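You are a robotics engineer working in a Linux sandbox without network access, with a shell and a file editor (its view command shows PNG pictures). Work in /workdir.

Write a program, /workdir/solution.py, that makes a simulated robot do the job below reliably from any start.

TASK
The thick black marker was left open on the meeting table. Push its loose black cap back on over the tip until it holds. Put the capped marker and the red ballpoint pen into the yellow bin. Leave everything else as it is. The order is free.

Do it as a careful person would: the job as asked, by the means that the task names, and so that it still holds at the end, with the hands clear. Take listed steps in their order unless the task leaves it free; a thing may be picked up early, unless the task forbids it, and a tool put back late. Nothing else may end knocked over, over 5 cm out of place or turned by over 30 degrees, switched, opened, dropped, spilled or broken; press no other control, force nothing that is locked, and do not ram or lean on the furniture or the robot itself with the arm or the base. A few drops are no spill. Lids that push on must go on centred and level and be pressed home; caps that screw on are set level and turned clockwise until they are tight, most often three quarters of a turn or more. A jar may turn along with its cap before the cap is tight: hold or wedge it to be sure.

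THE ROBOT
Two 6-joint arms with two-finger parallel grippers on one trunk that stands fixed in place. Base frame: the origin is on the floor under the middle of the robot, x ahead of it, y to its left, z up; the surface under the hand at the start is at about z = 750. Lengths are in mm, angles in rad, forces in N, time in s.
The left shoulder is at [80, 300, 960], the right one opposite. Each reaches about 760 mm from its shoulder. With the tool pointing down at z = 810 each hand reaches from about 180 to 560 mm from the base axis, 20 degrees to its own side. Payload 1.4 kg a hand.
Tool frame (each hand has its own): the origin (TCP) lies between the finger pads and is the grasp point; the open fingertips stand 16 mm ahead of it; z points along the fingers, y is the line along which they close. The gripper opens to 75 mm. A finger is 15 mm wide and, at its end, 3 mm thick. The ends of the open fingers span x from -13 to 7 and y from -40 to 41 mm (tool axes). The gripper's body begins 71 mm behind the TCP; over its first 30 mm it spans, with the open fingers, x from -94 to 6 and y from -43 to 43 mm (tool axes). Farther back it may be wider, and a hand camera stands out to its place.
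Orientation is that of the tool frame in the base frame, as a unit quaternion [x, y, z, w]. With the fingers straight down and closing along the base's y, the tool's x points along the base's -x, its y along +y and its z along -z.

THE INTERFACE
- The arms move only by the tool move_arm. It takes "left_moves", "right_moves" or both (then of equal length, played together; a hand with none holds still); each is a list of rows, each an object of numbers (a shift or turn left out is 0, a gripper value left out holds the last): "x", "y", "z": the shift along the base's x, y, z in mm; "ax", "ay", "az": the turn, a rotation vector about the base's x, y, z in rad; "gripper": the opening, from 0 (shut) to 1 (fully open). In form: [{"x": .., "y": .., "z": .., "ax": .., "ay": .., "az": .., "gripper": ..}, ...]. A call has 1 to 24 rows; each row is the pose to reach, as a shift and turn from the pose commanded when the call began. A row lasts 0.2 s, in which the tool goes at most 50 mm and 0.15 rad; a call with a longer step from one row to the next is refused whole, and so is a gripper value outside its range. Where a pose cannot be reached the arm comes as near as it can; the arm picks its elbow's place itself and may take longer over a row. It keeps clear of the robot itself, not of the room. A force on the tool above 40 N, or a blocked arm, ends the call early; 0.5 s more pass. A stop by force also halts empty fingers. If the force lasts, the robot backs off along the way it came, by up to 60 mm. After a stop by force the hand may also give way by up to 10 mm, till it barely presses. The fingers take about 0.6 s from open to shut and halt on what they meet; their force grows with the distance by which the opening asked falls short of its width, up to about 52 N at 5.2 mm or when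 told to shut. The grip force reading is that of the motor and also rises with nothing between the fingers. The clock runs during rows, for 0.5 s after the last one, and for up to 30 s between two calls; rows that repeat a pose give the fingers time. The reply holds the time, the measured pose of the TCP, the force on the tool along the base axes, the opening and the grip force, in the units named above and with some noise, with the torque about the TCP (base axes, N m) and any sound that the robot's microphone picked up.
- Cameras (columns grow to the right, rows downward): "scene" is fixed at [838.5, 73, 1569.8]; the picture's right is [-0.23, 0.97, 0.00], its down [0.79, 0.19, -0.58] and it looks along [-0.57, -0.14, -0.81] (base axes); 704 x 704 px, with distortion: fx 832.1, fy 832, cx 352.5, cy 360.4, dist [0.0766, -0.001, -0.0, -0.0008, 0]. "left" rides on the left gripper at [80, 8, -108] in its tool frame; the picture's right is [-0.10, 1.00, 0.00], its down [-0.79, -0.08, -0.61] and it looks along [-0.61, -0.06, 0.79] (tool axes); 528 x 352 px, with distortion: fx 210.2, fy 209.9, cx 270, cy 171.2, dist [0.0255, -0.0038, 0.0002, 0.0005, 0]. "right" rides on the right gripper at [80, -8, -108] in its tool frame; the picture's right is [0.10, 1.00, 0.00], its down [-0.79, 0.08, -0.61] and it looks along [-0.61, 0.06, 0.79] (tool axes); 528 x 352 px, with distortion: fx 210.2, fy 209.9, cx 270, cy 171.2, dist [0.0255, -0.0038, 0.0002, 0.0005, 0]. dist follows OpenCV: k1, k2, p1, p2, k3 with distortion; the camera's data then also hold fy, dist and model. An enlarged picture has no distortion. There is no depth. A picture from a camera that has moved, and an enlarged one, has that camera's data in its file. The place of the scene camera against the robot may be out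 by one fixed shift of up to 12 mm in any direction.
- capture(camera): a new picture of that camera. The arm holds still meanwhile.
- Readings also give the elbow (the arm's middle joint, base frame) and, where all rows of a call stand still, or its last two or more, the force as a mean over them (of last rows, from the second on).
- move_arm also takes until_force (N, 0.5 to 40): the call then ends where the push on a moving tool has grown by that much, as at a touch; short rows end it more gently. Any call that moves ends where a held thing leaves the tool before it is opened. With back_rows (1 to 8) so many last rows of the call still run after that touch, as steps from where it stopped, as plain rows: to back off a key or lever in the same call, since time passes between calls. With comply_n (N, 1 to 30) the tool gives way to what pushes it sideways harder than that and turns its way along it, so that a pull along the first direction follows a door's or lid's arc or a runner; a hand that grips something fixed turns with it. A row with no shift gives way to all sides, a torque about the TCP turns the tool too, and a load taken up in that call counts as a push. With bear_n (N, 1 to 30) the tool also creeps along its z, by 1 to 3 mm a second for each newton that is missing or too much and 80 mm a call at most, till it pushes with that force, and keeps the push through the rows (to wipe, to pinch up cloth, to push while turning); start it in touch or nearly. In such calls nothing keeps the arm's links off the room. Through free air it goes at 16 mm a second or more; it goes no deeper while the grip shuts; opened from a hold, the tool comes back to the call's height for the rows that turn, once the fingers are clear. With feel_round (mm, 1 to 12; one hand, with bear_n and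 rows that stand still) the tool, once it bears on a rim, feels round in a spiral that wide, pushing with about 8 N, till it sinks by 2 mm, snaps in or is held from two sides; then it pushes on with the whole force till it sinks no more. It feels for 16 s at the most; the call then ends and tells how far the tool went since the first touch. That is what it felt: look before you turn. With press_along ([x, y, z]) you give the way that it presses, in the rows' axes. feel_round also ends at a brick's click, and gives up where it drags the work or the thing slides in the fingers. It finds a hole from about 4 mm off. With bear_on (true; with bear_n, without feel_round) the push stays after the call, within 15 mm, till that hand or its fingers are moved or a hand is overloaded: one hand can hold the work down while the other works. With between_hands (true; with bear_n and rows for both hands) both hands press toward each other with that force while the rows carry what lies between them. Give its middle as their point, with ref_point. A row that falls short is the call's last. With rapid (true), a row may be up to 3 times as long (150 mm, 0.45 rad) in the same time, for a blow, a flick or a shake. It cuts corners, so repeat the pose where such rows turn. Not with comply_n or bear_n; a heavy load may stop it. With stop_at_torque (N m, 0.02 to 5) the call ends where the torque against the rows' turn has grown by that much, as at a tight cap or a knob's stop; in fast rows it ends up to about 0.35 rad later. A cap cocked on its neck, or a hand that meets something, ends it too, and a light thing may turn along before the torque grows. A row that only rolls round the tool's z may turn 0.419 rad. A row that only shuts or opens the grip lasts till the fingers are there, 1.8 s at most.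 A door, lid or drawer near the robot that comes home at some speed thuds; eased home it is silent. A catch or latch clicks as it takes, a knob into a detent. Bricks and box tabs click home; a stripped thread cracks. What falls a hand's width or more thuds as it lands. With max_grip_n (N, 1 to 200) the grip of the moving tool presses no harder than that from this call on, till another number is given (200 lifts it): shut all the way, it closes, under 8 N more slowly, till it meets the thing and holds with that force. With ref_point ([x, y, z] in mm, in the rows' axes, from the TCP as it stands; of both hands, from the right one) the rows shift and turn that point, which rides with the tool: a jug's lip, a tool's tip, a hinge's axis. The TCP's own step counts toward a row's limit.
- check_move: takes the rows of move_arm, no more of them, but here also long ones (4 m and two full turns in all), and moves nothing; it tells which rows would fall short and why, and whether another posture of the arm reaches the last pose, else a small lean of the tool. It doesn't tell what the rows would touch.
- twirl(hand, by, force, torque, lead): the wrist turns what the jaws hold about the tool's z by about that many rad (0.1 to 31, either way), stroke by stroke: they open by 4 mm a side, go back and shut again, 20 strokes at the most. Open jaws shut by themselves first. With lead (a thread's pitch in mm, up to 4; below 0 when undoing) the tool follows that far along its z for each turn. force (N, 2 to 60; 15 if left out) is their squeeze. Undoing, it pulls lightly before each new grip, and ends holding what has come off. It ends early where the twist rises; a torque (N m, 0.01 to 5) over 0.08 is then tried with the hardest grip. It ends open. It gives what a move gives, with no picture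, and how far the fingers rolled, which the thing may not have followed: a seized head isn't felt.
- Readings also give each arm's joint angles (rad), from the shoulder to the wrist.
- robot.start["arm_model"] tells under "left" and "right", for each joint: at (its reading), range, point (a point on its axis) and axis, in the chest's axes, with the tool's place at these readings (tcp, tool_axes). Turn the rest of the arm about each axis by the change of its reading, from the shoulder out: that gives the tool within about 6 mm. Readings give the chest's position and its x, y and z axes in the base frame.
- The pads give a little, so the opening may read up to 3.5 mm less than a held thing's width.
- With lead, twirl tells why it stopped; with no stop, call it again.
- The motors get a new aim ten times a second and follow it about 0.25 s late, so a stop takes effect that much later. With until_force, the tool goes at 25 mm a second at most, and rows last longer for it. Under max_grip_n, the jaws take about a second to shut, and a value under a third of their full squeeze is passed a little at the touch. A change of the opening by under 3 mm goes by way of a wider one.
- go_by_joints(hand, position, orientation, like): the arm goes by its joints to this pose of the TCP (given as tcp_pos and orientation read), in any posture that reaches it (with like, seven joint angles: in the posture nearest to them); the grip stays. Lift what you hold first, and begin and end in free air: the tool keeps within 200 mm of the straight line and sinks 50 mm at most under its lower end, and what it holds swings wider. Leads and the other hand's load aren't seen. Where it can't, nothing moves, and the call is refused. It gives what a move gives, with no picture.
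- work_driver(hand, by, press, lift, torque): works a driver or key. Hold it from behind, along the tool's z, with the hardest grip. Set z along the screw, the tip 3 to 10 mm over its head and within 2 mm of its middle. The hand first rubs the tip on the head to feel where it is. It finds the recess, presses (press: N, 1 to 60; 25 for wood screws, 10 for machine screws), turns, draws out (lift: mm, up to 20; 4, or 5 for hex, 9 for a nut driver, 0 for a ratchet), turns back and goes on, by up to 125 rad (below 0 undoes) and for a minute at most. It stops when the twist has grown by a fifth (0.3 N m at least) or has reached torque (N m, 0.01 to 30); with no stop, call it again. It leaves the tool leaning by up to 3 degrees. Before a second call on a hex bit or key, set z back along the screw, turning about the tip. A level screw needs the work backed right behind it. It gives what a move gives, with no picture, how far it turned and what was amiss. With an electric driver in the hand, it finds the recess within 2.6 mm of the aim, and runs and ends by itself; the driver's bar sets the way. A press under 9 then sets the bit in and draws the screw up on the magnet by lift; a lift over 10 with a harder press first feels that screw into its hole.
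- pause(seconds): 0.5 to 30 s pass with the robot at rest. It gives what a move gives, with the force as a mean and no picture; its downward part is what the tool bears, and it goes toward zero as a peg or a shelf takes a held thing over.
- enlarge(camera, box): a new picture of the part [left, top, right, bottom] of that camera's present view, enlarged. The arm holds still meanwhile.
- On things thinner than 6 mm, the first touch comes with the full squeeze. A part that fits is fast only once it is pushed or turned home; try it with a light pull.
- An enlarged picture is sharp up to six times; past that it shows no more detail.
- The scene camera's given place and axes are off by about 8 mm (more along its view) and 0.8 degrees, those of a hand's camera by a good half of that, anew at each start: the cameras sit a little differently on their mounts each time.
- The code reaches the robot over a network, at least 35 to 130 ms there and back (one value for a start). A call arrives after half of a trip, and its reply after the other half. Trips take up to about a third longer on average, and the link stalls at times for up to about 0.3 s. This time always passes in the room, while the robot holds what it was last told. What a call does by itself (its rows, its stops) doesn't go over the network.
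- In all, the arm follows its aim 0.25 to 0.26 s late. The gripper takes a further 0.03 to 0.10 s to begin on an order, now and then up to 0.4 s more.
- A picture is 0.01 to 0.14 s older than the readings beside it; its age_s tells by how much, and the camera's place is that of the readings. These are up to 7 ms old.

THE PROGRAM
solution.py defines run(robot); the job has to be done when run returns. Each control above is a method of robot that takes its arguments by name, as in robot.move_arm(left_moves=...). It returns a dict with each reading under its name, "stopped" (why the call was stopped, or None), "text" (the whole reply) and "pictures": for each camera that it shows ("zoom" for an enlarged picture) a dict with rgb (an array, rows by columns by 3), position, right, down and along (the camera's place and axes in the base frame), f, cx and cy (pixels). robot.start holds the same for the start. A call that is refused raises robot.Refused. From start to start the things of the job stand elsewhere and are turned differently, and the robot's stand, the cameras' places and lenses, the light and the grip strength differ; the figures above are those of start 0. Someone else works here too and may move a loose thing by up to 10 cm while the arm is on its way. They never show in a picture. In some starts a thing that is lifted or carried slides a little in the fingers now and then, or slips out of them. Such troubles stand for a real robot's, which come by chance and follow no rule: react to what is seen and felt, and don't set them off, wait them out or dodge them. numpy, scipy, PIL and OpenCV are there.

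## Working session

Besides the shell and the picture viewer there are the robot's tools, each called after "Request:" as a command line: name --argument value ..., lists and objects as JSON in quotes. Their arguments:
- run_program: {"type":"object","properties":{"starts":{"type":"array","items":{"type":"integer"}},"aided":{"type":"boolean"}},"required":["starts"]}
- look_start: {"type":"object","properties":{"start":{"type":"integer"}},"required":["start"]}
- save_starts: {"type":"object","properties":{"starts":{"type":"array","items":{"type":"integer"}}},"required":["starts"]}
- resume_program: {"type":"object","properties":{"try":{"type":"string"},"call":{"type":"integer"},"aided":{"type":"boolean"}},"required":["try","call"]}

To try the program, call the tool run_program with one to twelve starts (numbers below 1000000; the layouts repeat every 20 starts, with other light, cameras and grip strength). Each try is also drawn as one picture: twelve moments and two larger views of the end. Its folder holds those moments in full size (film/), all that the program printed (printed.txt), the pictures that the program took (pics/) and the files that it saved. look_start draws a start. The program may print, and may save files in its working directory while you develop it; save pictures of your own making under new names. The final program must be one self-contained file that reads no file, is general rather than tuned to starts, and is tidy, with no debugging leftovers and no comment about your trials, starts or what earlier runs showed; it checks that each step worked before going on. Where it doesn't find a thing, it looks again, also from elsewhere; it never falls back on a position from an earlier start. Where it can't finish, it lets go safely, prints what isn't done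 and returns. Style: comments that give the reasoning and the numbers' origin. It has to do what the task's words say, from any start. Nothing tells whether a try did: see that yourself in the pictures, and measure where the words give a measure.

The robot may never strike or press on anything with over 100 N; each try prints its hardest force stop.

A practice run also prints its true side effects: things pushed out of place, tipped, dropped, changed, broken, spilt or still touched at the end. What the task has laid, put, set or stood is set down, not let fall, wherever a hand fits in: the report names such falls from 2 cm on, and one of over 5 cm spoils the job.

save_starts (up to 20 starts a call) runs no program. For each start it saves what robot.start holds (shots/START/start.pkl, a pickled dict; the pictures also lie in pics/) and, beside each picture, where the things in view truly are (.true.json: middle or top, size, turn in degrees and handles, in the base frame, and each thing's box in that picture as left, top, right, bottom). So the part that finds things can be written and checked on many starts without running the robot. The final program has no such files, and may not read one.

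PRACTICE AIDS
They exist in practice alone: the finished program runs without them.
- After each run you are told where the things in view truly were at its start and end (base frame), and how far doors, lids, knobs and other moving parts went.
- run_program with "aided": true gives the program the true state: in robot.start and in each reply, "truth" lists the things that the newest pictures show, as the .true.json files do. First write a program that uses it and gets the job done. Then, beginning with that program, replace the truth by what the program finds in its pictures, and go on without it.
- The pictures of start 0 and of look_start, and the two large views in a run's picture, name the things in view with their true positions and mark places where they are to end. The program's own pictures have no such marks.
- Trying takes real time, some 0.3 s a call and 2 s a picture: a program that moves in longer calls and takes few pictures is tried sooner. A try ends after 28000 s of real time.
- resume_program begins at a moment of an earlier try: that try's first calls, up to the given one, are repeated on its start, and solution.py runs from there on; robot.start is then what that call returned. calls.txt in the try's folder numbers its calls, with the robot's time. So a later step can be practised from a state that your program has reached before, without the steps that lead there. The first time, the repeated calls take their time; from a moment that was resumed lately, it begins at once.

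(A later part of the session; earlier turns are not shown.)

```bash
cd /workdir && cat src/00* src/10_geometry.py src/20_shapes.py 2>/dev/null
```

```text
import collections
import itertools

import cv2
import numpy as np
from scipy.spatial.distance import cdist
from scipy.spatial.transform import Rotation

X, Y, Z = np.eye(3)
rad = np.radians
TABLE = 750.0  # height of the table top, as given


# ---------------------------------------------------------------- geometry

def unit(v):
    v = np.asarray(v, float)
    return v / np.maximum(np.linalg.norm(v, axis=-1, keepdims=True), 1e-9)


def turn(w):
    """The rotation matrix of a rotation vector, or a stack of them."""
    w = np.asarray(w, float)
    if w.ndim == 1:
        return cv2.Rodrigues(w.reshape(3, 1))[0]
    return Rotation.from_rotvec(w.reshape(-1, 3)).as_matrix().reshape(w.shape + (3,))


def turn_about(axis, angle):
    return turn(np.asarray(angle, float)[..., None] * axis)


def rotate(R, v):
    return (R @ np.asarray(v, float)[..., None])[..., 0]


def turn_vector(R):
    return Rotation.from_matrix(R).as_rotvec()


def turn_onto(a, b):
    """The smallest rotation that takes direction a onto direction b."""
    return turn(unit(np.cross(a, b)) * np.arctan2(np.linalg.norm(np.cross(a, b)), np.dot(a, b)))


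def level(heading):
    return np.stack([np.cos(heading), np.sin(heading), 0.0 * heading], -1)


def heading_of(v):
    return np.arctan2(v[..., 1], v[..., 0])


def wrap(angle):
    return (angle + np.pi) % (2 * np.pi) - np.pi


def across(v, axis):
    """The part of v that is square to the unit vector axis."""
    return v - axis * np.dot(v, axis)


def lattice(*axes):
    return np.array(list(itertools.product(*axes)), float)


def box(xs, ys, zs):
    return lattice(xs, ys, zs)


def span(half, step):
    n = int(round(half / step))
    return np.arange(-n, n + 1) * step


class Pose:
    """A rigid placement, or a stack of them. Calling it maps points; a * b chains two."""

    def __init__(self, p=(0, 0, 0), R=None):
        self.p = np.array(p, float)
        self.R = np.eye(3) if R is None else np.array(R, float)
        if self.p.ndim > 1 or self.R.ndim > 2:
            stack = np.broadcast_shapes(self.p.shape[:-1], self.R.shape[:-2])
            self.p, self.R = np.broadcast_to(self.p, stack + (3,)), np.broadcast_to(self.R, stack + (3, 3))

    def __call__(self, points):
        points = np.asarray(points, float)
        return points @ self.R.swapaxes(-1, -2) + (self.p[..., None, :] if points.ndim > 1 else self.p)

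    def __mul__(self, other):
        return Pose(self.p + rotate(self.R, other.p), self.R @ other.R)

    def __getitem__(self, index):
        return Pose(self.p[index], self.R[index])

    def inverse(self):
        back = self.R.swapaxes(-1, -2)
        return Pose(-rotate(back, self.p), back)

    def shifted(self, d):
        return Pose(self.p + d, self.R)

    def turned(self, R, about):
        return Pose(about + rotate(R, self.p - about), R @ self.R)

    def toward(self, other, share):
        w = turn_vector(other.R @ self.R.T)
        return Pose(self.p + share * (other.p - self.p), turn(share * w) @ self.R)

    def off(self, other):
        """Distance (mm) and angle (rad) to another pose."""
        return np.linalg.norm(other.p - self.p), np.linalg.norm(turn_vector(other.R @ self.R.T))

    @property
    def axis(self):
        """Pens, marker and cap have their length along their own x."""
        return self.R[..., 0]


def pose_along(p, axis, side):
    """A pose with its x along axis and its y as near to side as can be."""
    x = unit(axis)
    y = unit(across(np.asarray(side, float), x))
    return Pose(p, np.column_stack([x, y, np.cross(x, y)]))


def stack(poses):
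    return Pose([pose.p for pose in poses], [pose.R for pose in poses])


def angle_about(axis, a, b):
    """The angle from a to b, seen along axis."""
    return np.arctan2(np.cross(a, b) @ axis, (a * b).sum(-1) - (a @ axis) * (b @ axis))


# ---------------------------------------------------------------- shapes
# Sizes (mm) are measured in enlarged pictures. Each shape is a list of convex parts.

def lathe(*profile):
    """The corners of a round convex part along x, from (x, radius) pairs."""
    a = np.arange(24) * np.pi / 12
    return np.vstack([np.column_stack([np.full(24, x), r * np.cos(a), r * np.sin(a)]) for x, r in profile])


class Shape:
    def __init__(self, colour, parts, blank=(), rings=(), ends=(0, 0), radius=0.0):
        self.colour = colour  # what sets it off from the table
        self.parts = list(parts)
        self.blank = list(blank)  # parts whose own outline cannot be relied on
        self.rings = rings  # (x, way to the bright side) of the label's borders
        self.ends, self.radius = ends, radius


# Marker: x runs from the butt (-68) to the nib (68); the barrel ends in a shoulder at x = 33.
SHOULDER, NIB = 33.0, 68.0
BARREL = [lathe((-68, 7.0), (-67, 7.7), (-50.5, 7.7)), lathe((-5.9, 8.4), (SHOULDER, 8.4))]
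LABEL = dict(blank=[lathe((-50.5, 8.4), (-5.9, 8.4))], rings=((-48.8, 1), (-5.9, -1)))
POINT = [lathe((SHOULDER, 6.6), (47.5, 6.6), (56, 3.7)), lathe((56, 3.7), (60, 3.3)),
         lathe((60, 2.4), (63.5, 2.4), (NIB, 1.0))]
MARKER = Shape("black", BARREL + POINT, ends=(-68, NIB), radius=8.4, **LABEL)
# Cap: x runs from the closed end (-21) to the mouth (21); its clip lies on its +y side.
MOUTH = 21.0
CAP_BODY = lathe((-21, 7.6), (-19, 8.5), (-16, 9), (MOUTH, 9))
CAP_CLIP = box((-13, 16.5), (10.7, 11.9), (-2, 2))
CAP = Shape("black", [CAP_BODY], ends=(-21, MOUTH), radius=9.0)
CAP_WITH_CLIP = Shape("black", [CAP_BODY, CAP_CLIP], ends=CAP.ends, radius=9.0)
# Seated, the cap's mouth rests on the shoulder.
CAPPED = Shape("black", BARREL + [CAP_BODY * [-1, 1, 1] + (SHOULDER + MOUTH) * X],
               ends=(-68, SHOULDER + 2 * MOUTH), radius=8.4, **LABEL)
# Pen: x runs from the button to the tip.
PEN = Shape("red", [lathe((-65, 4.6), (13, 5.0), (47, 5.2), (65, 1.8)), lathe((-74, 2.8), (-65, 2.8))],
            ends=(-74, 65), radius=5.0)
# Bin: x runs toward its low front, z up from the table.
BIN_FLOOR = 6.0
BIN = Shape("yellow", [
    np.vstack([box((-101, 90), (-74, 74), (0,)), box((-101, 79), (-76, 76), (97,)), box((116,), (-76, 76), (47,))]),
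    box((-107, 79), (-80, 80), (97, 110)), box((-120, -107), (-78, 78), (107, 110)),
    np.vstack([box((79,), (-80, 80), (97, 110)), box((120,), (-80, 80), (47, 53))])])

# The hand, in tool axes. A finger's y is counted outward from its pad.
FINGER_EDGE = np.array([[4.8, 16.1, -29.9], [5.1, 7.8, -10.4], [5.3, 3.0, 15.8], [5.9, 1.8, 16.0],
                        [4.5, 0, 16.9], [-8.1, 0, 15.8], [-31.8, 0, -18.6]])  # as its own camera sees it
FINGER = [np.vstack([FINGER_EDGE[1:6], [[-9, 3, 16], [5, 0, -10.4], [-26, 0, -10.4], [-26, 4, -10.4]]]),
          np.array([[5, 0, -10.4], [5.1, 7.8, -10.4], [-26, 0, -10.4], [-26, 4, -10.4], [5, 0, -71],
                    [5, 30, -60], [5, 30, -71], [-70, 0, -50], [-94, 0, -62], [-94, 12, -71]])]
PAD = np.array([-2.0, 0, 8])  # where the pads hold a lying thing
TIP_CORNERS = box((-9, 5), (0,), (16,))
PALM = [box((-94, 7), (-46, 46), (-92, -62)), box((-100, -12), (-34, 34), (-230, -92))]
CAMERA_AT = {"left": np.array([80, 8, -108.0]), "right": np.array([80, -8, -108.0])}
CAMERA_AXES = {"left": [[-0.0978, 0.9952, 0], [-0.7870, -0.0773, -0.6121], [-0.6092, -0.0599, 0.7908]],
               "right": [[0.0978, 0.9952, 0], [-0.7870, 0.0773, -0.6121], [-0.6092, 0.0599, 0.7908]]}


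def finger_points(points, gap, side):
    return (points + Y * gap / 2) * [1, side, 1]


def hand_parts(gap):
    return [finger_points(part, gap, side) for part in FINGER for side in (-1, 1)] + PALM
```

```bash
cd /workdir && cat src/30_vision.py
```

```text
# ---------------------------------------------------------------- pictures

NEAR = 15.0  # a camera sees nothing nearer than this


def sample(image, uv):
    """Bilinear values of a picture at any array of pixel places."""
    flat = uv.reshape(-1, 2).astype(np.float32)
    flat = np.pad(flat, ((0, -len(flat) % 1024), (0, 0))).reshape(-1, 1024, 2)
    out = cv2.remap(image, flat, None, cv2.INTER_LINEAR, borderMode=cv2.BORDER_REPLICATE)
    count = uv.size // 2
    return out.reshape(flat.shape[0] * 1024, -1)[:count].reshape(uv.shape[:-1] + (-1,))


class View:
    """A picture with the pose of its camera, which may be off by about tilt rad round a pivot."""

    def __init__(self, picture, camera, pivot, tilt):
        self.rgb = np.asarray(picture["rgb"], np.float32)
        self.position, self.axes, self.pivot, self.tilt = camera.p, camera.R.T, pivot, tilt
        self.f = np.array([picture["f"], picture.get("fy", picture["f"])], float)
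        self.centre = np.array([picture["cx"], picture["cy"]], float)
        self.k = np.array(picture.get("dist", (0, 0))[:2], float)
        self.free = np.ones(self.rgb.shape[:2], np.uint8)  # pixels that nothing known hides
        self.free[[0, 1, -2, -1]] = self.free[:, [0, 1, -2, -1]] = 0
        self.layers = {}
        self.ground = TABLE  # the height of what the things in it lie on

    def depth(self, points):
        return (points - self.position) @ self.axes[2]

    def distort(self, xy):
        r2 = np.minimum((xy ** 2).sum(-1, keepdims=True), 3.0)  # the lens model ends outside the picture
        return self.centre + self.f * xy * (1 + self.k[0] * r2 + self.k[1] * r2 ** 2)

    def project(self, points):
        q = (np.asarray(points, float) - self.position) @ self.axes.T
        return self.distort(q[..., :2] / np.maximum(q[..., 2:], NEAR))

    def rays(self, uv):
        xy = seen = (np.asarray(uv, float) - self.centre) / self.f
        for _ in range(5):
            r2 = (xy ** 2).sum(-1, keepdims=True)
            xy = seen / (1 + self.k[0] * r2 + self.k[1] * r2 ** 2)
        return unit(xy @ self.axes[:2] + self.axes[2])

    def on_plane(self, uv, z):
        d = self.rays(uv)
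        return self.position + d * (z - self.position[2]) / np.minimum(d[..., 2:], -1e-3)

    def scale(self, point):
        """Pixels per mm at a point."""
        return self.f[0] / max(self.depth(point), 30.0)

    def frame(self, points, margin):
        """A box of the picture's own shape round these points and margin mm more, or None if it gains little."""
        size = np.array(self.free.shape[::-1])
        uv = np.clip(self.project(points), 0, size)
        share = max((np.ptp(uv, axis=0) + 2 * margin * self.scale(points.mean(0))) / size)
        half = size * max(share, 1 / 5) / 2  # enlarging stays sharp up to six times
        middle = np.clip((uv.min(0) + uv.max(0)) / 2, half, size - half)
        return [int(v) for v in np.r_[middle - half, middle + half]] if share < 0.85 else None

    def hide(self, parts, margin):
        """Leave out the pixels that these convex parts cover, and margin mm round them."""
        for part in parts:
            q = (part - self.position) @ self.axes.T
            q = (q[:, None] + margin * box((-1, 1), (-1, 1), (0,))).reshape(-1, 3)
            a, b = q[q[:, 2] > NEAR, None], q[q[:, 2] <= NEAR]  # cut off what lies behind the camera
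            q = np.vstack([a[:, 0], (a + (b - a) * (a[..., 2:] - NEAR) / (a - b)[..., 2:]).reshape(-1, 3)])
            if len(q):
                uv = np.rint(self.distort(q[:, :2] / q[:, 2:])).astype(np.int32)
                cv2.fillConvexPoly(self.free, cv2.convexHull(uv), 0)

    def hide_balls(self, centres, radii):
        for centre, radius, uv in zip(centres, radii, self.project(centres)):
            if self.depth(centre) > radius:
                cv2.circle(self.free, tuple(int(v) for v in uv), int(radius * self.scale(centre)), 0, -1)

    def shows(self, uv):
        h, w = self.free.shape
        return self.free[np.clip(np.rint(uv[..., 1]), 0, h - 1).astype(int),
                         np.clip(np.rint(uv[..., 0]), 0, w - 1).astype(int)] > 0

    def layer(self, colour, blur):
        """Ratios and logarithms of the colours, which the light changes little."""
        key = colour, max(0.5, round(blur * 2) / 2)
        if key not in self.layers:
            r, g, b = cv2.split(cv2.GaussianBlur(self.rgb, (0, 0), key[1]))
            if colour == "black":  # brightness, and two hues for where the black plastic shines
                image = cv2.merge([np.log(np.maximum(np.maximum(r, g), b) + 8),
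                                   1.5 * np.log((g + 20) / (r + 20)), 0.7 * np.log((b + 20) / (g + 20))])
            elif colour == "red":
                image = np.maximum(2 * (r - g) / (r + g + b + 20), 0)
            else:
                image = np.maximum(3 * (np.minimum(r, 1.3 * g) - b) / (r + g + b + 20) - 0.3, 0)
            self.layers[key] = image
        return self.layers[key]

    def contrast(self, colour, inside, outside, blur):
        """How much the pairs of pixels look like a thing of that colour before something else."""
        image = self.layer(colour, blur)
        d = sample(image, outside) - sample(image, inside)
        if colour != "black":
            return np.maximum(-d[..., 0], 0)
        brighter = np.maximum(d[..., 0], -0.25 * d[..., 0])
        return np.sqrt(brighter ** 2 + d[..., 1] ** 2 + d[..., 2] ** 2)

    def edge(self, colour, uv, normal, reach):
        return self.contrast(colour, uv - reach * normal, uv + reach * normal, reach / 1.5)


def outline(view, shape, pose, spacing):
    """Points (own axes) about spacing mm apart on a shape's outline, and their outward normals in the picture."""
    parts = shape.parts + shape.blank
    pixels = [view.project(pose(part)) for part in parts]
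    hulls = [cv2.convexHull(uv.astype(np.float32), returnPoints=False).ravel() for uv in pixels]
    sides = []
    for uv, hull in zip(pixels, hulls):
        d = np.roll(uv[hull], -1, axis=0) - uv[hull]
        sides.append((uv[hull], unit(np.column_stack([d[:, 1], -d[:, 0]])), np.linalg.norm(d, axis=1)))
    step = spacing * view.scale(pose.p)
    # Only its ends tell where along itself a slender thing lies, so they get more points.
    lengthwise = unit(np.diff(view.project(pose([-X, X])), axis=0)[0])
    stress = np.ptp(shape.ends) / (4 * shape.radius) if shape.radius else 0.0
    points, normals = [], []
    for i, part in enumerate(shape.parts):
        corners, (_, normal, length) = part[hulls[i]], sides[i]
        length = length * (1 + stress * (normal @ lengthwise) ** 4)
        run = np.r_[0, np.cumsum(length)]
        at = np.arange(step / 2, run[-1], max(step, run[-1] / 400))
        k = np.minimum(np.searchsorted(run, at) - 1, len(length) - 1)
        share = ((at - run[k]) / np.maximum(length[k], 1e-9))[:, None]
        P = corners[k] + share * (np.roll(corners, -1, axis=0)[k] - corners[k])
        probe = view.project(pose(P)) + 0.3 * step * normal[k]
        keep = view.depth(pose(P)) > 20
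        for j, (start, n, _) in enumerate(sides):
            if j != i:
                keep &= (probe @ n.T - (start * n).sum(1)).max(1) > 0
        points.append(P[keep])
        normals.append(normal[k][keep])
    facing = pose.inverse()(view.position)
    for x, way in shape.rings:
        a = np.arctan2(facing[2], facing[1]) + span(0.7, spacing / shape.radius / 2)
        P = np.column_stack([np.full(len(a), x), shape.radius * np.cos(a), shape.radius * np.sin(a)])
        points.append(P)
        normals.append(unit(view.project(pose(P + way * X)) - view.project(pose(P))))
    return np.vstack(points), np.vstack(normals)


class Fit:
    """A shape laid over a picture: score is the mean strength of its outline (0 to 1), seen the share in view."""

    def __init__(self, values, pose, score, seen):
        self.values, self.pose, self.score, self.seen = values, pose, score, seen


def fit(view, colour, trace, place, start, sigma, shifts, coarse, tries=3):
    """Find the values for which an outline lies best on the picture's edges.

    place(values) gives the pose and trace(pose) the outline; sigma tells how far each value may stray
    from start. The shifts from start are tried first, with edges blurred to coarse mm. The best few are
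    then drawn to the nearest edges by least squares, searching ever closer round the outline.
    """
    start, sigma = np.array(start, float), np.array(sigma, float)
    nudge = np.minimum(sigma, 1.0) * 1e-2
    scale = view.scale(place(start).p)
    fine = max(1.3, 0.12 * coarse * scale)

    def slopes(values, points):
        here = place(values)(points)
        return here, np.array([(place(values + d)(points) - here) / d.sum() for d in np.diag(nudge)])

    def rate(uv, normals, reach):
        shown = view.shows(uv)
        strength = np.tanh(view.edge(colour, uv, normals, reach) / 0.35) * shown
        return strength.sum(-1) / np.maximum(shown.sum(-1), 1), shown.mean(-1)

    points, normals = trace(place(start))
    if len(points) < 8:
        return None
    few = slice(None, None, max(1, len(points) // 90))
    here, slope = slopes(start, points[few])
    score, seen = rate(view.project(here + np.tensordot(shifts, slope, 1)), normals[few], max(1.3, coarse * scale))
    # What is hidden counts as a weak edge, so that a sliver in view cannot win.
    merit = score * seen + 0.3 * (1 - seen) - 0.01 * ((shifts / sigma) ** 2).sum(1)
    best, best_merit = None, -np.inf
    for _ in range(tries):
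        top = merit.argmax()
        if merit[top] == -np.inf:
            break
        values = start + shifts[top]
        merit[np.abs(np.tensordot(shifts - shifts[top], slope[:, ::6], 1)).max((1, 2)) < 2.5 * coarse] = -np.inf
        for search in np.array([1.5, 1.0, 0.7, 0.5, 0.35, 0.25]) * coarse * scale + 1.0:
            points, normals = trace(place(values))
            here, lean = slopes(values, points)
            uv = view.project(here)
            along = np.linspace(-search, search, 17)
            strength = view.edge(colour, uv[:, None] + along[:, None] * normals[:, None], normals[:, None],
                                 max(fine, search / 4))
            peak = np.clip((strength * np.exp(-0.35 * (along / search) ** 2)).argmax(1), 1, 15)
            a, b, c = (strength[np.arange(len(uv)), peak + d] for d in (-1, 0, 1))
            miss = along[peak] + np.clip((c - a) / np.maximum(4 * b - 2 * a - 2 * c, 1e-6), -1, 1) * search / 8
            trust = np.tanh(b / 0.35) ** 2 * view.shows(uv)
            J = ((view.project(here + lean * nudge[:, None, None]) - uv) * normals).sum(-1).T / nudge
            change = np.zeros(len(start))
            for _ in range(4):
                # Neighbouring points err alike, so each counts as if it were some pixels unsure.
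                weight = trust / (1 + ((miss - J @ change) / (0.35 * search)) ** 2) ** 2 / (1.5 * fine) ** 2
                change = np.linalg.solve((J.T * weight) @ J + np.diag(sigma ** -2),
                                         J.T @ (weight * miss) - (values - start) / sigma ** 2)
            values = values + change
        pose = place(values)
        points, normals = trace(pose)
        # Shiny plastic mirrors the table along its rim, so the verdict looks some way to either side.
        score, seen = rate(view.project(pose(points)), normals, max(1.5 * fine, 0.8 * scale))
        total = score * seen + 0.3 * (1 - seen) - 0.01 * (((values - start) / sigma) ** 2).sum()
        if total > best_merit:
            best, best_merit = Fit(values, pose, float(score), float(seen)), total
    return best


def fit_camera_shift(view, gap):
    """How far the fingers lie from where a hand's camera (view in tool axes) expects them."""
    points, ahead = [], []
    for side in (-1, 1):
        corners = finger_points(FINGER_EDGE, gap, side)[::side]
        for a, b in zip(corners[:-1], corners[1:]):
            for share in np.linspace(0.1, 0.9, 8):
                points.append(a + share * (b - a))
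                ahead.append(points[-1] + 0.01 * (b - a))
    points, ahead = np.array(points), np.array(ahead)

    def trace(pose):
        d = view.project(pose(ahead)) - view.project(pose(points))
        return points, unit(np.column_stack([-d[:, 1], d[:, 0]]))

    # The mounts are given as off by about 4.5 mm; the search spans more than twice that.
    shifts = lattice(span(10, 1), span(10, 1), span(12, 3)) @ view.axes
    return fit(view, "black", trace, Pose, np.zeros(3), [6, 6, 6], shifts, 1.2)


def fit_in_air(view, shape, guess, side, pivot, slack, coarse):
    """Fit a round thing near its guessed pose.

    slack holds how far it may be off: in mm along itself, toward side and square to both, then in rad
    about side and about that third direction. The turns go round pivot.
    """
    frame = pose_along(pivot, guess.axis, side).R

    def place(v):
        return guess.turned(turn(frame @ (0, v[3], v[4])), pivot).shifted(frame @ v[:3])

    # Only what moves the outline much in the picture needs to be searched.
    reach = np.abs(np.array(shape.ends) - (pivot - guess.p) @ guess.axis).max()
    sight = unit(pivot - view.position) @ frame
    shown = np.sqrt(1 - sight[[0, 1, 2, 2, 1]] ** 2) * [1, 1, 1, reach / 2, reach / 2]
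    shifts = lattice(*[span(half, coarse / max(share, 0.1)) for half, share in zip(slack, shown)])
    return fit(view, shape.colour, lambda pose: outline(view, shape, pose, 1.0), place, np.zeros(5),
               np.maximum(slack, [1.5, 1.5, 1.5, 0.03, 0.03]), shifts, coarse)
```

```bash
cd /workdir && cat src/35_search.py src/40_arms.py
```

```text
# ---------------------------------------------------------------- finding things on the table

UPRIGHT = pose_along((0, 0, 0), -Z, X).R  # the cap on its mouth, with its clip toward the heading
WORK_AREA = (150, 780), (-520, 520)  # x and y within which an arm can pick a thing up


def resting(shape, x, y, heading, standing=False, ground=TABLE):
    """The pose of a shape that lies, or stands, on the table."""
    height = ground + (MOUTH if standing else shape.radius)
    return Pose(np.stack(np.broadcast_arrays(x, y, height), -1),
                turn_about(Z, heading) @ (UPRIGHT if standing else np.eye(3)))


def is_standing(pose):
    return abs(pose.axis[2]) > 0.7


def fit_on_table(view, shape, guess, slack, swing, coarse, tries=3):
    """Fit a shape near its guessed pose, within slack mm and swing rad. The result's pose is the level one."""
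    def level_pose(v):
        return Pose(guess.p + v[:3], turn(v[3] * Z) @ guess.R)

    def place(v):  # to a camera that is tilted against its reading, the table seems tilted
        return level_pose(v).turned(turn((v[4], v[5], 0)), view.pivot)

    reach = max(abs(shape.ends[0]), 20) if shape.radius else 120
    shifts = lattice(span(slack, coarse), span(slack, coarse), [0], span(swing, 1.5 * coarse / reach), [0], [0])
    # A hand's height reads up to 7 mm off.
    sigma = [2 * slack, 2 * slack, 4, max(2 * swing, 1e-3), view.tilt, view.tilt]
    found = fit(view, shape.colour, lambda pose: outline(view, shape, pose, reach / 40 + 0.5), place,
                np.zeros(6), sigma, shifts, coarse, tries)
    if found:
        found.seeming, found.pose = found.pose, level_pose(found.values)
    return found


def rod_merits(view, shape, poses):
    """A quick test of many poses of a round thing: does it stand out along both sides and at both ends?"""
    sight = unit(poses.p - view.position)
    side = unit(np.cross(poses.axis, sight))[:, None]
    ahead = np.cross(sight[:, None], side)  # the way its axis runs in the picture
    cos = np.abs((poses.axis * sight).sum(-1))[:, None, None]
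    low, high = shape.ends
    stations = np.r_[-59, np.linspace(2, high - 22, 5)] if shape.rings else np.linspace(low + 6, high - 6, 6)
    blur = 1.3 * view.scale(np.median(poses.p, 0))

    def test(inside, *outsides):
        inside, outsides = view.project(inside), [view.project(o) for o in outsides]
        strength = np.min([view.contrast(shape.colour, inside, o, blur) for o in outsides], 0)
        shown = np.all([view.shows(uv) for uv in [inside] + outsides], 0)
        return np.where(shown, np.tanh(strength / 0.4), 0.3).mean(1)

    middle = poses(stations[:, None] * X)
    merit = test(middle, middle + side * (shape.radius + 5), middle - side * (shape.radius + 5))
    beyond = ahead * np.sign((ahead[:, 0] * poses.axis).sum(-1))[:, None, None] * (6 + shape.radius * cos)
    ends = test(poses([(low + 5) * X, (high - 7) * X]), poses([low * X, high * X]) + beyond * [[-1], [1]])
    if shape.rings:  # the white label between the black parts
        return 0.45 * merit + 0.2 * ends + 0.35 * test(poses([-59 * X, 3 * X]), poses([-42 * X, -12 * X]),
                                                       poses([-34 * X, -22 * X]))
    return 0.6 * merit + 0.4 * ends


def spot(view, shape, near=None):
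    """All that looks like this shape on the table (within near = (place, mm), if given), the best first."""
    image = view.layer(shape.colour, 1.0)
    image = -image[..., 0] if shape.colour == "black" else image
    size = int(30 * view.f[0] / (view.position[2] - TABLE)) | 1  # only what is narrower than this is of interest
    image = cv2.morphologyEx(image, cv2.MORPH_TOPHAT, np.ones((size, size), np.uint8))
    pixels = np.argwhere((image > 0.3) & (view.free > 0))[:, ::-1]
    guesses = []
    for standing in (False, True) if shape is CAP else (False,):
        height = resting(shape, 0, 0, 0, standing, view.ground).p[2]
        seeds = np.unique(np.rint(view.on_plane(pixels, height)[:, :2] / 3.5) * 3.5, axis=0)
        seeds = seeds[np.all([(seeds[:, i] > lo) & (seeds[:, i] < hi) for i, (lo, hi) in enumerate(WORK_AREA)], 0)]
        if near is not None:
            seeds = seeds[np.linalg.norm(seeds - near[0][:2], axis=1) < near[1]]
        if not len(seeds):
            continue
        seeds = seeds[::len(seeds) // 4000 + 1]
        headings = [0.0] if standing else np.arange(12) * np.pi / 12 if shape is CAP else np.arange(60) * np.pi / 30
        # A seed on the marker is taken as the middle of its black barrel.
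        tried = [resting(shape, *seeds.T, h, standing, view.ground) * Pose(-15 * X * bool(shape.rings))
                 for h in headings]
        merits = np.array([rod_merits(view, shape, poses) for poses in tried])
        for _ in range(3):
            h, k = np.unravel_index(merits.argmax(), merits.shape)
            if merits[h, k] < 0.5:
                break
            guesses.append((merits[h, k], tried[h][k]))
            merits[:, np.linalg.norm(seeds - seeds[k], axis=1) < 0.6 * shape.ends[1] + 10] = 0
    found = []
    for merit, guess in guesses:
        coarse = max(2.0, 1.3 / view.scale(guess.p))
        swing = 0 if is_standing(guess) else 0.25 if shape is CAP else 0.06
        result = fit_on_table(view, shape, guess, 6 if shape is CAP else 12, swing, coarse, 1)
        if result and result.seen > 0.45:
            result.score = (result.score + merit) / 2
            spine = view.project(result.seeming(np.outer(np.linspace(*shape.ends, 20), X)))
            if shape is PEN or sample(view.layer("red", 1.0), spine).mean() < 0.3:  # the pen is dark too
                found.append(result)
    return sorted(found, key=lambda result: -result.score)


def spot_bin(view):
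    """The bin: first the pose whose shadow best covers the yellow patch, then its outline."""
    yellow = ((view.layer("yellow", 1.0) > 0.35) & (view.free > 0)).astype(np.uint8)
    yellow = cv2.morphologyEx(yellow, cv2.MORPH_OPEN, np.ones((7, 7), np.uint8))  # pencils are too thin
    pixels = np.argwhere(yellow)[::7, ::-1]
    if len(pixels) < 200:
        return None
    middle = np.median(view.on_plane(pixels, TABLE + 55), 0)
    patch, free = yellow[::4, ::4] > 0, view.free[::4, ::4] > 0
    corners = np.vstack(BIN.parts)

    def overlaps(places):
        out = []
        for uv in view.project(resting(BIN, *places.T)(corners)) / 4:
            shadow = np.zeros(patch.shape, np.uint8)
            cv2.fillConvexPoly(shadow, cv2.convexHull(np.rint(np.clip(uv, -2000, 2000)).astype(np.int32)), 1)
            shadow = (shadow > 0) & free
            out.append((shadow & patch).sum() / (shadow | patch).sum())
        return np.array(out)

    places = lattice(middle[0] + span(75, 25), middle[1] + span(75, 25), np.arange(24) * np.pi / 12)
    first = places[overlaps(places).argmax()]
    best = None
    for quarter in range(4):  # turned by a quarter or a half, the bin looks much the same
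        place = first + [0, 0, quarter * np.pi / 2]
        for step in (12, 5):
            places = place + lattice(span(2 * step, step), span(2 * step, step), span(step / 60, step / 120))
            place = places[overlaps(places).argmax()]
        found = fit_on_table(view, BIN, resting(BIN, *place), 10, 0.05, 5.0, 1)
        if found and found.seen > 0.25 and (best is None or found.score > best.score):
            best = found
    return best


def spot_clutter(view):
    """Places on the table where something small lies: what differs from the median of its surroundings."""
    size = int(40 * view.f[0] / (view.position[2] - TABLE)) | 1
    picture = cv2.GaussianBlur(view.rgb, (0, 0), 1.0)
    ground = cv2.medianBlur(picture.astype(np.uint8), size).astype(np.float32)
    odd = np.abs(np.log((picture + 10) / (ground + 10))).max(2) > 0.4
    yellow = cv2.morphologyEx((view.layer("yellow", 1.0) > 0.2).astype(np.uint8), cv2.MORPH_OPEN, np.ones((7, 7)))
    pixels = np.argwhere(odd & (view.free > 0) & (cv2.dilate(yellow, np.ones((11, 11))) == 0))[:, ::-1]
    places = np.unique(np.rint(view.on_plane(pixels, TABLE + 4) / 10) * 10, axis=0)
    return places[np.all([(places[:, i] > lo) & (places[:, i] < hi) for i, (lo, hi) in enumerate(WORK_AREA)], 0)]


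# ---------------------------------------------------------------- the arms and the room round them

MOVING_JOINTS = [0, 1, 3, 4, 5, 6]  # the third of the seven readings is a stand-in
OTHER = {"left": "right", "right": "left"}
SIDE = {"left": 1, "right": -1}
PLATE = box((-40, 178), (-420, 420), (825, 893))  # what the arms stand on, measured in the scene pictures
COLUMN = box((-35, 75), (-45, 45), (893, 1700))


class Arm:
    """Kinematics from the given arm model: a swivel, three parallel hinges, a side hinge and a roll."""

    def __init__(self, model, chest):
        self.at = np.array(model["at"])[MOVING_JOINTS]
        self.range = np.array(model["range"])[MOVING_JOINTS]
        self.axes = unit(np.array(model["axis"])[MOVING_JOINTS])
        self.points = np.array(model["point"])[MOVING_JOINTS] + chest
        self.tool = Pose(np.array(model["tcp"]) + chest,
                         Rotation.from_matrix(np.array(model["tool_axes"]).T).as_matrix())
        # The last two axes meet in the wrist.
        self.wrist = self.points[5] + self.axes[5] * ((self.points[4] - self.points[5]) @ self.axes[5])

    def forward(self, joints):
        pose = Pose()
        for axis, point, angle in zip(self.axes, self.points, np.moveaxis(joints - self.at, -1, 0)):
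            pose = pose * Pose().turned(turn_about(axis, angle), point)
        return pose * self.tool

    def solve(self, tool):
        """For tool poses: the joints, how far (rad) they stay from their limits, and balls that cover the arm."""
        swivel_axis, hinge, _, _, side_axis, roll_axis = self.axes
        foot, shoulder, elbow, knuckle, housing, _ = self.points
        wrist = tool(self.tool.inverse()(self.wrist))
        swivel = angle_about(swivel_axis, self.wrist - foot, wrist - foot)
        back = turn_about(swivel_axis, -swivel)
        rest = back @ tool.R @ self.tool.R.T
        pointing = rotate(rest, roll_axis)
        zero = np.arctan2(hinge @ roll_axis, hinge @ np.cross(side_axis, roll_axis))
        way = np.sign(np.cos(zero))
        side = way * (np.arcsin(np.clip(pointing @ hinge, -1, 1)) - np.arcsin(hinge @ roll_axis))
        side_turn = turn_about(side_axis, side)
        pitch = angle_about(hinge, rotate(side_turn, roll_axis), pointing)
        pitch_turn = turn_about(hinge, pitch)
        roll = angle_about(roll_axis, side_axis, rotate((pitch_turn @ side_turn).swapaxes(-1, -2) @ rest, side_axis))
        goal = foot + rotate(back, wrist - foot) - rotate(pitch_turn, self.wrist - knuckle) - shoulder
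        upper, fore = elbow - shoulder, knuckle - elbow
        a, b, c = np.linalg.norm(upper), np.linalg.norm(fore), np.linalg.norm(goal, axis=-1)
        bend = np.arccos(np.clip((c * c - a * a - b * b) / (2 * a * b), -1, 1)) - angle_about(hinge, upper, fore)
        lift = angle_about(hinge, upper + rotate(turn_about(hinge, bend), fore), goal)
        joints = self.at + wrap(np.stack([swivel, lift, bend, pitch - lift - bend, side, roll], -1))
        spare = np.minimum(joints - self.range[:, 0], self.range[:, 1] - joints).min(-1)
        spare = np.minimum(spare, (a + b - c) / 80)  # near full stretch, count 8 mm of reach as 0.1 rad
        elbow_now = shoulder + rotate(turn_about(hinge, lift), upper)
        centres = [shoulder + 0 * goal, (shoulder + elbow_now) / 2]
        centres += [elbow_now + share * (shoulder + goal - elbow_now) for share in (0, 0.25, 0.5, 0.75, 1)]
        centres.append(shoulder + goal + rotate(pitch_turn, housing - knuckle))
        centres = np.stack(centres, -2) - foot
        return joints, spare, foot + centres @ back


ARM_RADII = np.array([60, 50, 55, 45, 45, 45, 50, 44.0])


def hand_balls(hand, gap):
    """Balls (x, y, z, radius; tool axes) that cover a hand. The first eight are the fingertips."""
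    tips = [[x, y, z, 1.5] for x, y, z in ((5, 1.5, 14.5), (-9, 1.5, 14.5), (2, 3, 0), (-17, 2, 0))]
    finger = [[0, 5, -15, 5], [-28, 3, -15, 3], [0, 11, -30, 6], [-40, 3, -28, 4], [0, 18, -45, 7],
              [-58, 4, -42, 4], [0, 25, -62, 7], [-30, 12, -45, 6], [-88, 7, -62, 6], [-45, 18, -62, 7]]
    balls = [[x, side * (y + gap / 2), z, r] for x, y, z, r in tips + finger for side in (-1, 1)]
    balls += [[x, y, -81, 10] for x in np.linspace(-84, -4, 5) for y in np.linspace(-33, 33, 4)
              if abs(x + 44) > 30 or abs(y) > 30]
    balls += [[x, y, z, 3] for x in (-91, 3) for y in (-40, 40) for z in (-74, -88)]
    balls += [[-44, 0, z, 31] for z in (-105, -125, -145, -165)] + [[-88, 0, -112, 18]]
    camera = CAMERA_AT[hand] + [7, 0, -9]  # a cube of 22 mm on a boom
    balls += [[*camera, 18]] + [[*(camera + share * ([-20, 0, -125] - camera)), 7] for share in np.arange(2, 9) / 9]
    return np.array(balls, float)


def thing_balls(shape):
    xs = np.linspace(shape.ends[0] + 5, shape.ends[1] - 5, 7)
    return np.column_stack([xs, 0 * xs, 0 * xs, 0 * xs + shape.radius])


def box_distance(points, corners):
    return np.linalg.norm(np.maximum(np.maximum(corners.min(0) - points, points - corners.max(0)), 0), axis=-1)


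def bin_distance(points, bin_pose, enter):
    """Distance to the bin, which counts as solid unless the hand is to enter it. Overhangs reach the table."""
    x, y, z = np.moveaxis((points - bin_pose.p) @ bin_pose.R, -1, 0)
    top = np.maximum(z - 110, 0.81 * (x - 79) + 0.58 * (z - 110))  # the sides slope down to the low front
    gaps = np.stack([np.maximum(-120 - x, x - 120), np.abs(y) - 80, top])
    outside = np.linalg.norm(np.maximum(gaps, 0), axis=0) + np.minimum(gaps.max(0), 0)
    if not enter:
        return outside
    front = np.where(z < 60, 0.85 * (83 + 0.6 * np.maximum(z, 0) - x), np.hypot(116 - x, z - 55) * np.sign(116 - x))
    return np.maximum(outside, np.minimum(np.minimum(x + 101, 72 - np.abs(y)), front))


def in_bin(point, bin_pose):
    x, y, _ = bin_pose.inverse()(point)
    return -103 < x < 110 and abs(y) < 75


def hand_over(heading, lean=0.0, tip=0.0):
    """Tool axes with the camera's side toward heading. Lean swings the fingers that way, tip swings them sideways."""
    down = np.diag([1.0, -1.0, -1.0])
    return turn_about(Z, heading) @ turn_about(X, tip) @ turn_about(Y, -np.asarray(lean)) @ down
```

```bash
cd /workdir && cat src/50_rig.py
```

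```text
# ---------------------------------------------------------------- moving and looking

OPEN = 75.0  # the gripper's full opening
CARRY = 45.0  # nothing loose on the table, but the bin, is higher than the standing cap
AMPLE = 25.0  # clearance (mm) that covers the errors of a hand's reading and of what it has seen
ENOUGH = 8.0  # the least clearance that a hand is sent into, once its own camera has seen the place


class Setback(Exception):
    """A step has not worked; the job takes stock and tries again."""


class Item:
    def __init__(self, name, shape):
        self.name, self.shape = name, shape
        self.pose = None  # where it was last seen or let go


class Hand:
    def __init__(self, name, start):
        self.name = name
        self.arm = Arm(start["arm_model"][name], np.array(start["chest position"]))
        self.item = None  # what it holds
        self.grasp = None  # the pose of that in tool axes
        self.read(start)
        self.home = self.pose
        mount = Rotation.from_matrix(np.array(CAMERA_AXES[name]).T).as_matrix()
        self.mount = Pose(CAMERA_AT[name], mount)
        fingers = fit_camera_shift(View(start["pictures"][name], self.mount, np.zeros(3), 0.0), self.gap)
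        if fingers and fingers.score > 0.7:
            self.mount = self.mount.shifted(-fingers.values)

    def read(self, reply):
        orientation = Rotation.from_quat(reply[self.name + "_orientation"]).as_matrix()
        self.pose = Pose(reply[self.name + "_tcp_pos"], orientation)
        self.gap = reply[self.name + "_finger_gap"]

    @property
    def held(self):
        return self.pose * self.grasp

    @property
    def load(self):
        return (self.item.shape, self.grasp) if self.item else None

    def balls(self, tools, gap, load):
        """Centres and radii of the balls that cover load, hand and arm, and the joints' spare way."""
        balls = hand_balls(self.name, gap)
        if load:
            carried = thing_balls(load[0])
            balls = np.vstack([np.column_stack([load[1](carried[:, :3]), carried[:, 3]]), balls])
        _, spare, arm = self.arm.solve(tools)
        return np.concatenate([tools(balls[:, :3]), arm], -2), np.r_[balls[:, 3], ARM_RADII], spare


def line(a, b, step):
    """Poses from a to b. A row may go 50 mm and 0.15 rad."""
    distance, angle = a.off(b)
    count = int(max(1, np.ceil(distance / step), np.ceil(angle / 0.125)))
    return [a.toward(b, k / count) for k in range(1, count + 1)]


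def row(start, pose):
    values = np.r_[pose.p - start.p, turn_vector(pose.R @ start.R.T)]
    return dict(zip(("x", "y", "z", "ax", "ay", "az"), values.tolist()))


class Rig:
    """The robot, with what is known of the room round it."""

    def __init__(self, robot):
        self.robot = robot
        self.hands = [Hand(name, robot.start) for name in ("left", "right")]
        self.lenses = robot.start["pictures"]
        scene = self.lenses["scene"]
        self.scene = Pose(scene["position"], np.column_stack([scene[k] for k in ("right", "down", "along")]))
        self.bin = None
        self.heard = ""
        self.random = np.random.default_rng(0)  # so that a second try at something is not the same as the first

    def other(self, hand):
        return self.hands[hand is self.hands[0]]

    def note(self, reply):
        self.heard += "".join(text for text in reply["text"].splitlines() if text.startswith("heard"))
        for hand in self.hands:
            hand.read(reply)

    def move(self, hand, rows, **options):
        """Play rows, and check that they ran to their end and that all that was held still is."""
        reply = self.robot.move_arm(**{hand.name + "_moves": rows}, **options)
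        self.note(reply)
        if reply["stopped"] and any(each.item for each in self.hands):
            self.note(self.robot.pause(seconds=0.5))  # fingers that have lost their load need time to shut
        for each in self.hands:
            if each.item and each.gap < each.item.shape.radius:
                item, each.item.pose, each.item = each.item, each.held, None
                raise Setback(f"the {item.name} slipped out of the {each.name} hand")
        if reply["stopped"]:
            raise Setback(f"the {hand.name} arm was stopped: {reply['stopped']}")

    def send(self, hand, way, step=30.0, gap=None):
        """Follow a list of poses. Rows count from the reading, so what the soft arm lags is made up next time."""
        while way:
            poses = [hand.pose]
            for pose in way:
                poses += line(poses[-1], pose, step)
            now, way = poses[1:24], poses[24:]
            rows = [row(hand.pose, pose) for pose in (now if way else now + now[-1:])]  # one more, to come to rest
            if gap is not None:
                rows[0]["gripper"] = gap / OPEN
            self.move(hand, rows)
            distance, angle = hand.pose.off(now[-1])
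            if distance > 35 or angle > 0.25:  # several times what the soft joints account for
                raise Setback(f"the {hand.name} arm does not get where it is sent")

    def settle(self, hand, goal, within=1.5, step=15.0, tries=3):
        """Go straight to a pose; the joints' friction leaves errors that take a correction or two."""
        for _ in range(tries):
            distance, angle = hand.pose.off(goal)
            if distance < within and angle < within / 80:
                break
            self.send(hand, [goal], step)

    def grip(self, hand, gap):
        self.move(hand, [{"gripper": min(gap / OPEN, 1.0)}] * 2)

    def room(self, hand, tools, gap, load=None, low=False, other=None):
        """The least clearance (mm) at poses of the tool; 0.1 rad before a joint's limit counts as 10 mm.

        With low, the hand is at work: it may enter the bin, and fingertips and load may meet the table.
        other is the other hand's (centres, radii), if that is not to be taken as parked.
        """
        centres, radii, spare = hand.balls(tools, gap, load)
        height = centres[..., 2] - TABLE + (15 if low else AMPLE - CARRY)
        if low:
            height[..., :8 + 7 * bool(load)] = np.inf
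        gaps = np.minimum(height, box_distance(centres, COLUMN))
        gaps[..., :-8] = np.minimum(gaps, box_distance(centres, PLATE))[..., :-8]  # the arm stands on the plate
        if self.bin:
            gaps = np.minimum(gaps, bin_distance(centres, self.bin, low))
        idle = self.other(hand)
        others, other_radii = idle.balls(idle.home, OPEN, None)[:2] if other is None else other
        if len(others):
            near = box_distance(centres, others) < radii + other_radii.max() + 2 * AMPLE
            gaps[near] = np.minimum(gaps[near], (cdist(centres[near], others) - other_radii).min(1, initial=np.inf))
        return np.minimum((gaps - radii).min(-1), 100 * spare)

    def travel(self, hand, goal, gap=None):
        """Go through free air: up if need be, over by the joints (so that the wrist turns the right way), down."""
        idle = self.other(hand)
        other = idle.balls(idle.pose, idle.gap, idle.load)[:2]

        def route(rise, bulge):
            top = max(hand.pose.p[2], goal.p[2]) + rise
            a, b = (end.shifted(max(top - end.p[2], 0) * Z) for end in (hand.pose, goal))
            first, last = hand.arm.solve(stack([a, b]))[0]
            share = np.linspace(0, 1, 60)[:, None]
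            over = hand.arm.forward(first + share * (last - first) + 4 * share * (1 - share) * bulge)
            way = stack([hand.pose.toward(a, k / 8) for k in range(8)] + [over[k] for k in range(60)]
                        + [b.toward(goal, k / 8) for k in range(1, 9)])
            room = self.room(hand, way, max(hand.gap, gap or 0), hand.load, other=other)
            length = np.linalg.norm(np.diff(way.p, axis=0), axis=1).sum()
            return (np.maximum(AMPLE + 5 - room, 0) ** 2).sum() + 0.8 * length, way, room.min(), min(room[0], room[-1])

        routes = [route(rise, 0.0) for rise in (-np.inf, 0, 30, 60, 100, 150)]
        _, way, room, at_ends = min(routes, key=lambda each: each[0])
        if room < min(AMPLE - 10, at_ends - 2):  # try detours
            routes += [route(self.random.uniform(-60, 120), self.random.normal(0, 0.3, 6)) for _ in range(80)]
            _, way, room, at_ends = min(routes, key=lambda each: each[0])
        if room < min(0, at_ends) - 2:
            raise Setback(f"the {hand.name} hand has no free way")
        stops = [hand.pose]  # as few as keep to the route
        for k in range(1, len(way.p) - 1):
            distance, angle = stops[-1].off(way[k + 1])
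            if distance > 36 or angle > 0.125:
                stops.append(way[k])
        self.send(hand, stops[1:] + [goal], 36.0, gap)

    def park(self, hand):
        if hand.pose.off(hand.home)[0] > 20:
            self.travel(hand, hand.home)

    def touch_down(self, hand, goal):
        """Lower the hand till fingertips or load meet the ground, which is expected at goal."""
        self.settle(hand, goal.shifted(10 * Z), within=2.5, step=20.0)
        # A stop on force would be fooled by the joints' friction; a bearing push allows for it.
        self.move(hand, [{"z": 0}] * 8, bear_n=3, press_along=[0, 0, -1])

    def look(self, hand=None, at=None, margin=0.0):
        """A picture of a hand's camera, or else the scene's, enlarged round the points at if these are given.

        What the robot itself covers is left out.
        """
        name = hand.name if hand else "scene"
        # The scene camera is given as off by 0.8 degrees, a hand by 2 to 6.
        camera = (hand.pose * hand.mount, hand.pose.p, 0.04) if hand else (self.scene, self.scene.p, 0.01)
        zoom = None if at is None else View(self.lenses[name], *camera).frame(at, margin)
        if zoom is None:
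            view = View(self.robot.capture(camera=name)["pictures"][name], *camera)
        else:
            view = View(self.robot.enlarge(camera=name, box=zoom)["pictures"]["zoom"], *camera)
        if hand:
            view.hide([hand.pose(part) for part in hand_parts(hand.gap)], 1.0)
        return view

    def look_at_table(self, hand=None, at=None, margin=0.0):
        """As look, but with all of the robot and its loads left out."""
        view = self.look(hand, at, margin)
        view.hide([PLATE, COLUMN], 12)
        for each in self.hands:
            if each is not hand:
                view.hide([each.pose(part) for part in hand_parts(each.gap)], 12)
                centres, radii, _ = each.balls(each.pose, each.gap, each.load)
                view.hide_balls(centres, radii + 12)
            elif each.item:
                view.hide([each.held(part) for part in each.item.shape.parts + each.item.shape.blank], 4)
        return view

    def refit_grasp(self, hand, view):
        """See how a thing lies in the fingers; they let it slide and swing only in their own plane."""
        pad = hand.pose(PAD)
        pivot = pad - across(pad - hand.held.p, hand.held.axis)
        best = None
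        for along, aside, swing in ((3, 1.5, 0.03), (24, 8, 0.4)):
            found = fit_in_air(view, hand.item.shape, hand.held, hand.pose.R[:, 1], pivot,
                               (along, 1, aside, swing, 0.02), 1.5)
            if found and found.seen > 0.1 and found.score > (best.score + 0.05 if best else 0.5):
                best = found
            if best and best.score > 0.9:
                break
        if best:
            hand.grasp = hand.pose.inverse() * best.pose
        return best is not None

    def check_grasp(self, hand):
        return self.refit_grasp(hand, self.look(hand, hand.held(np.outer(hand.item.shape.ends, X)), 30))
```

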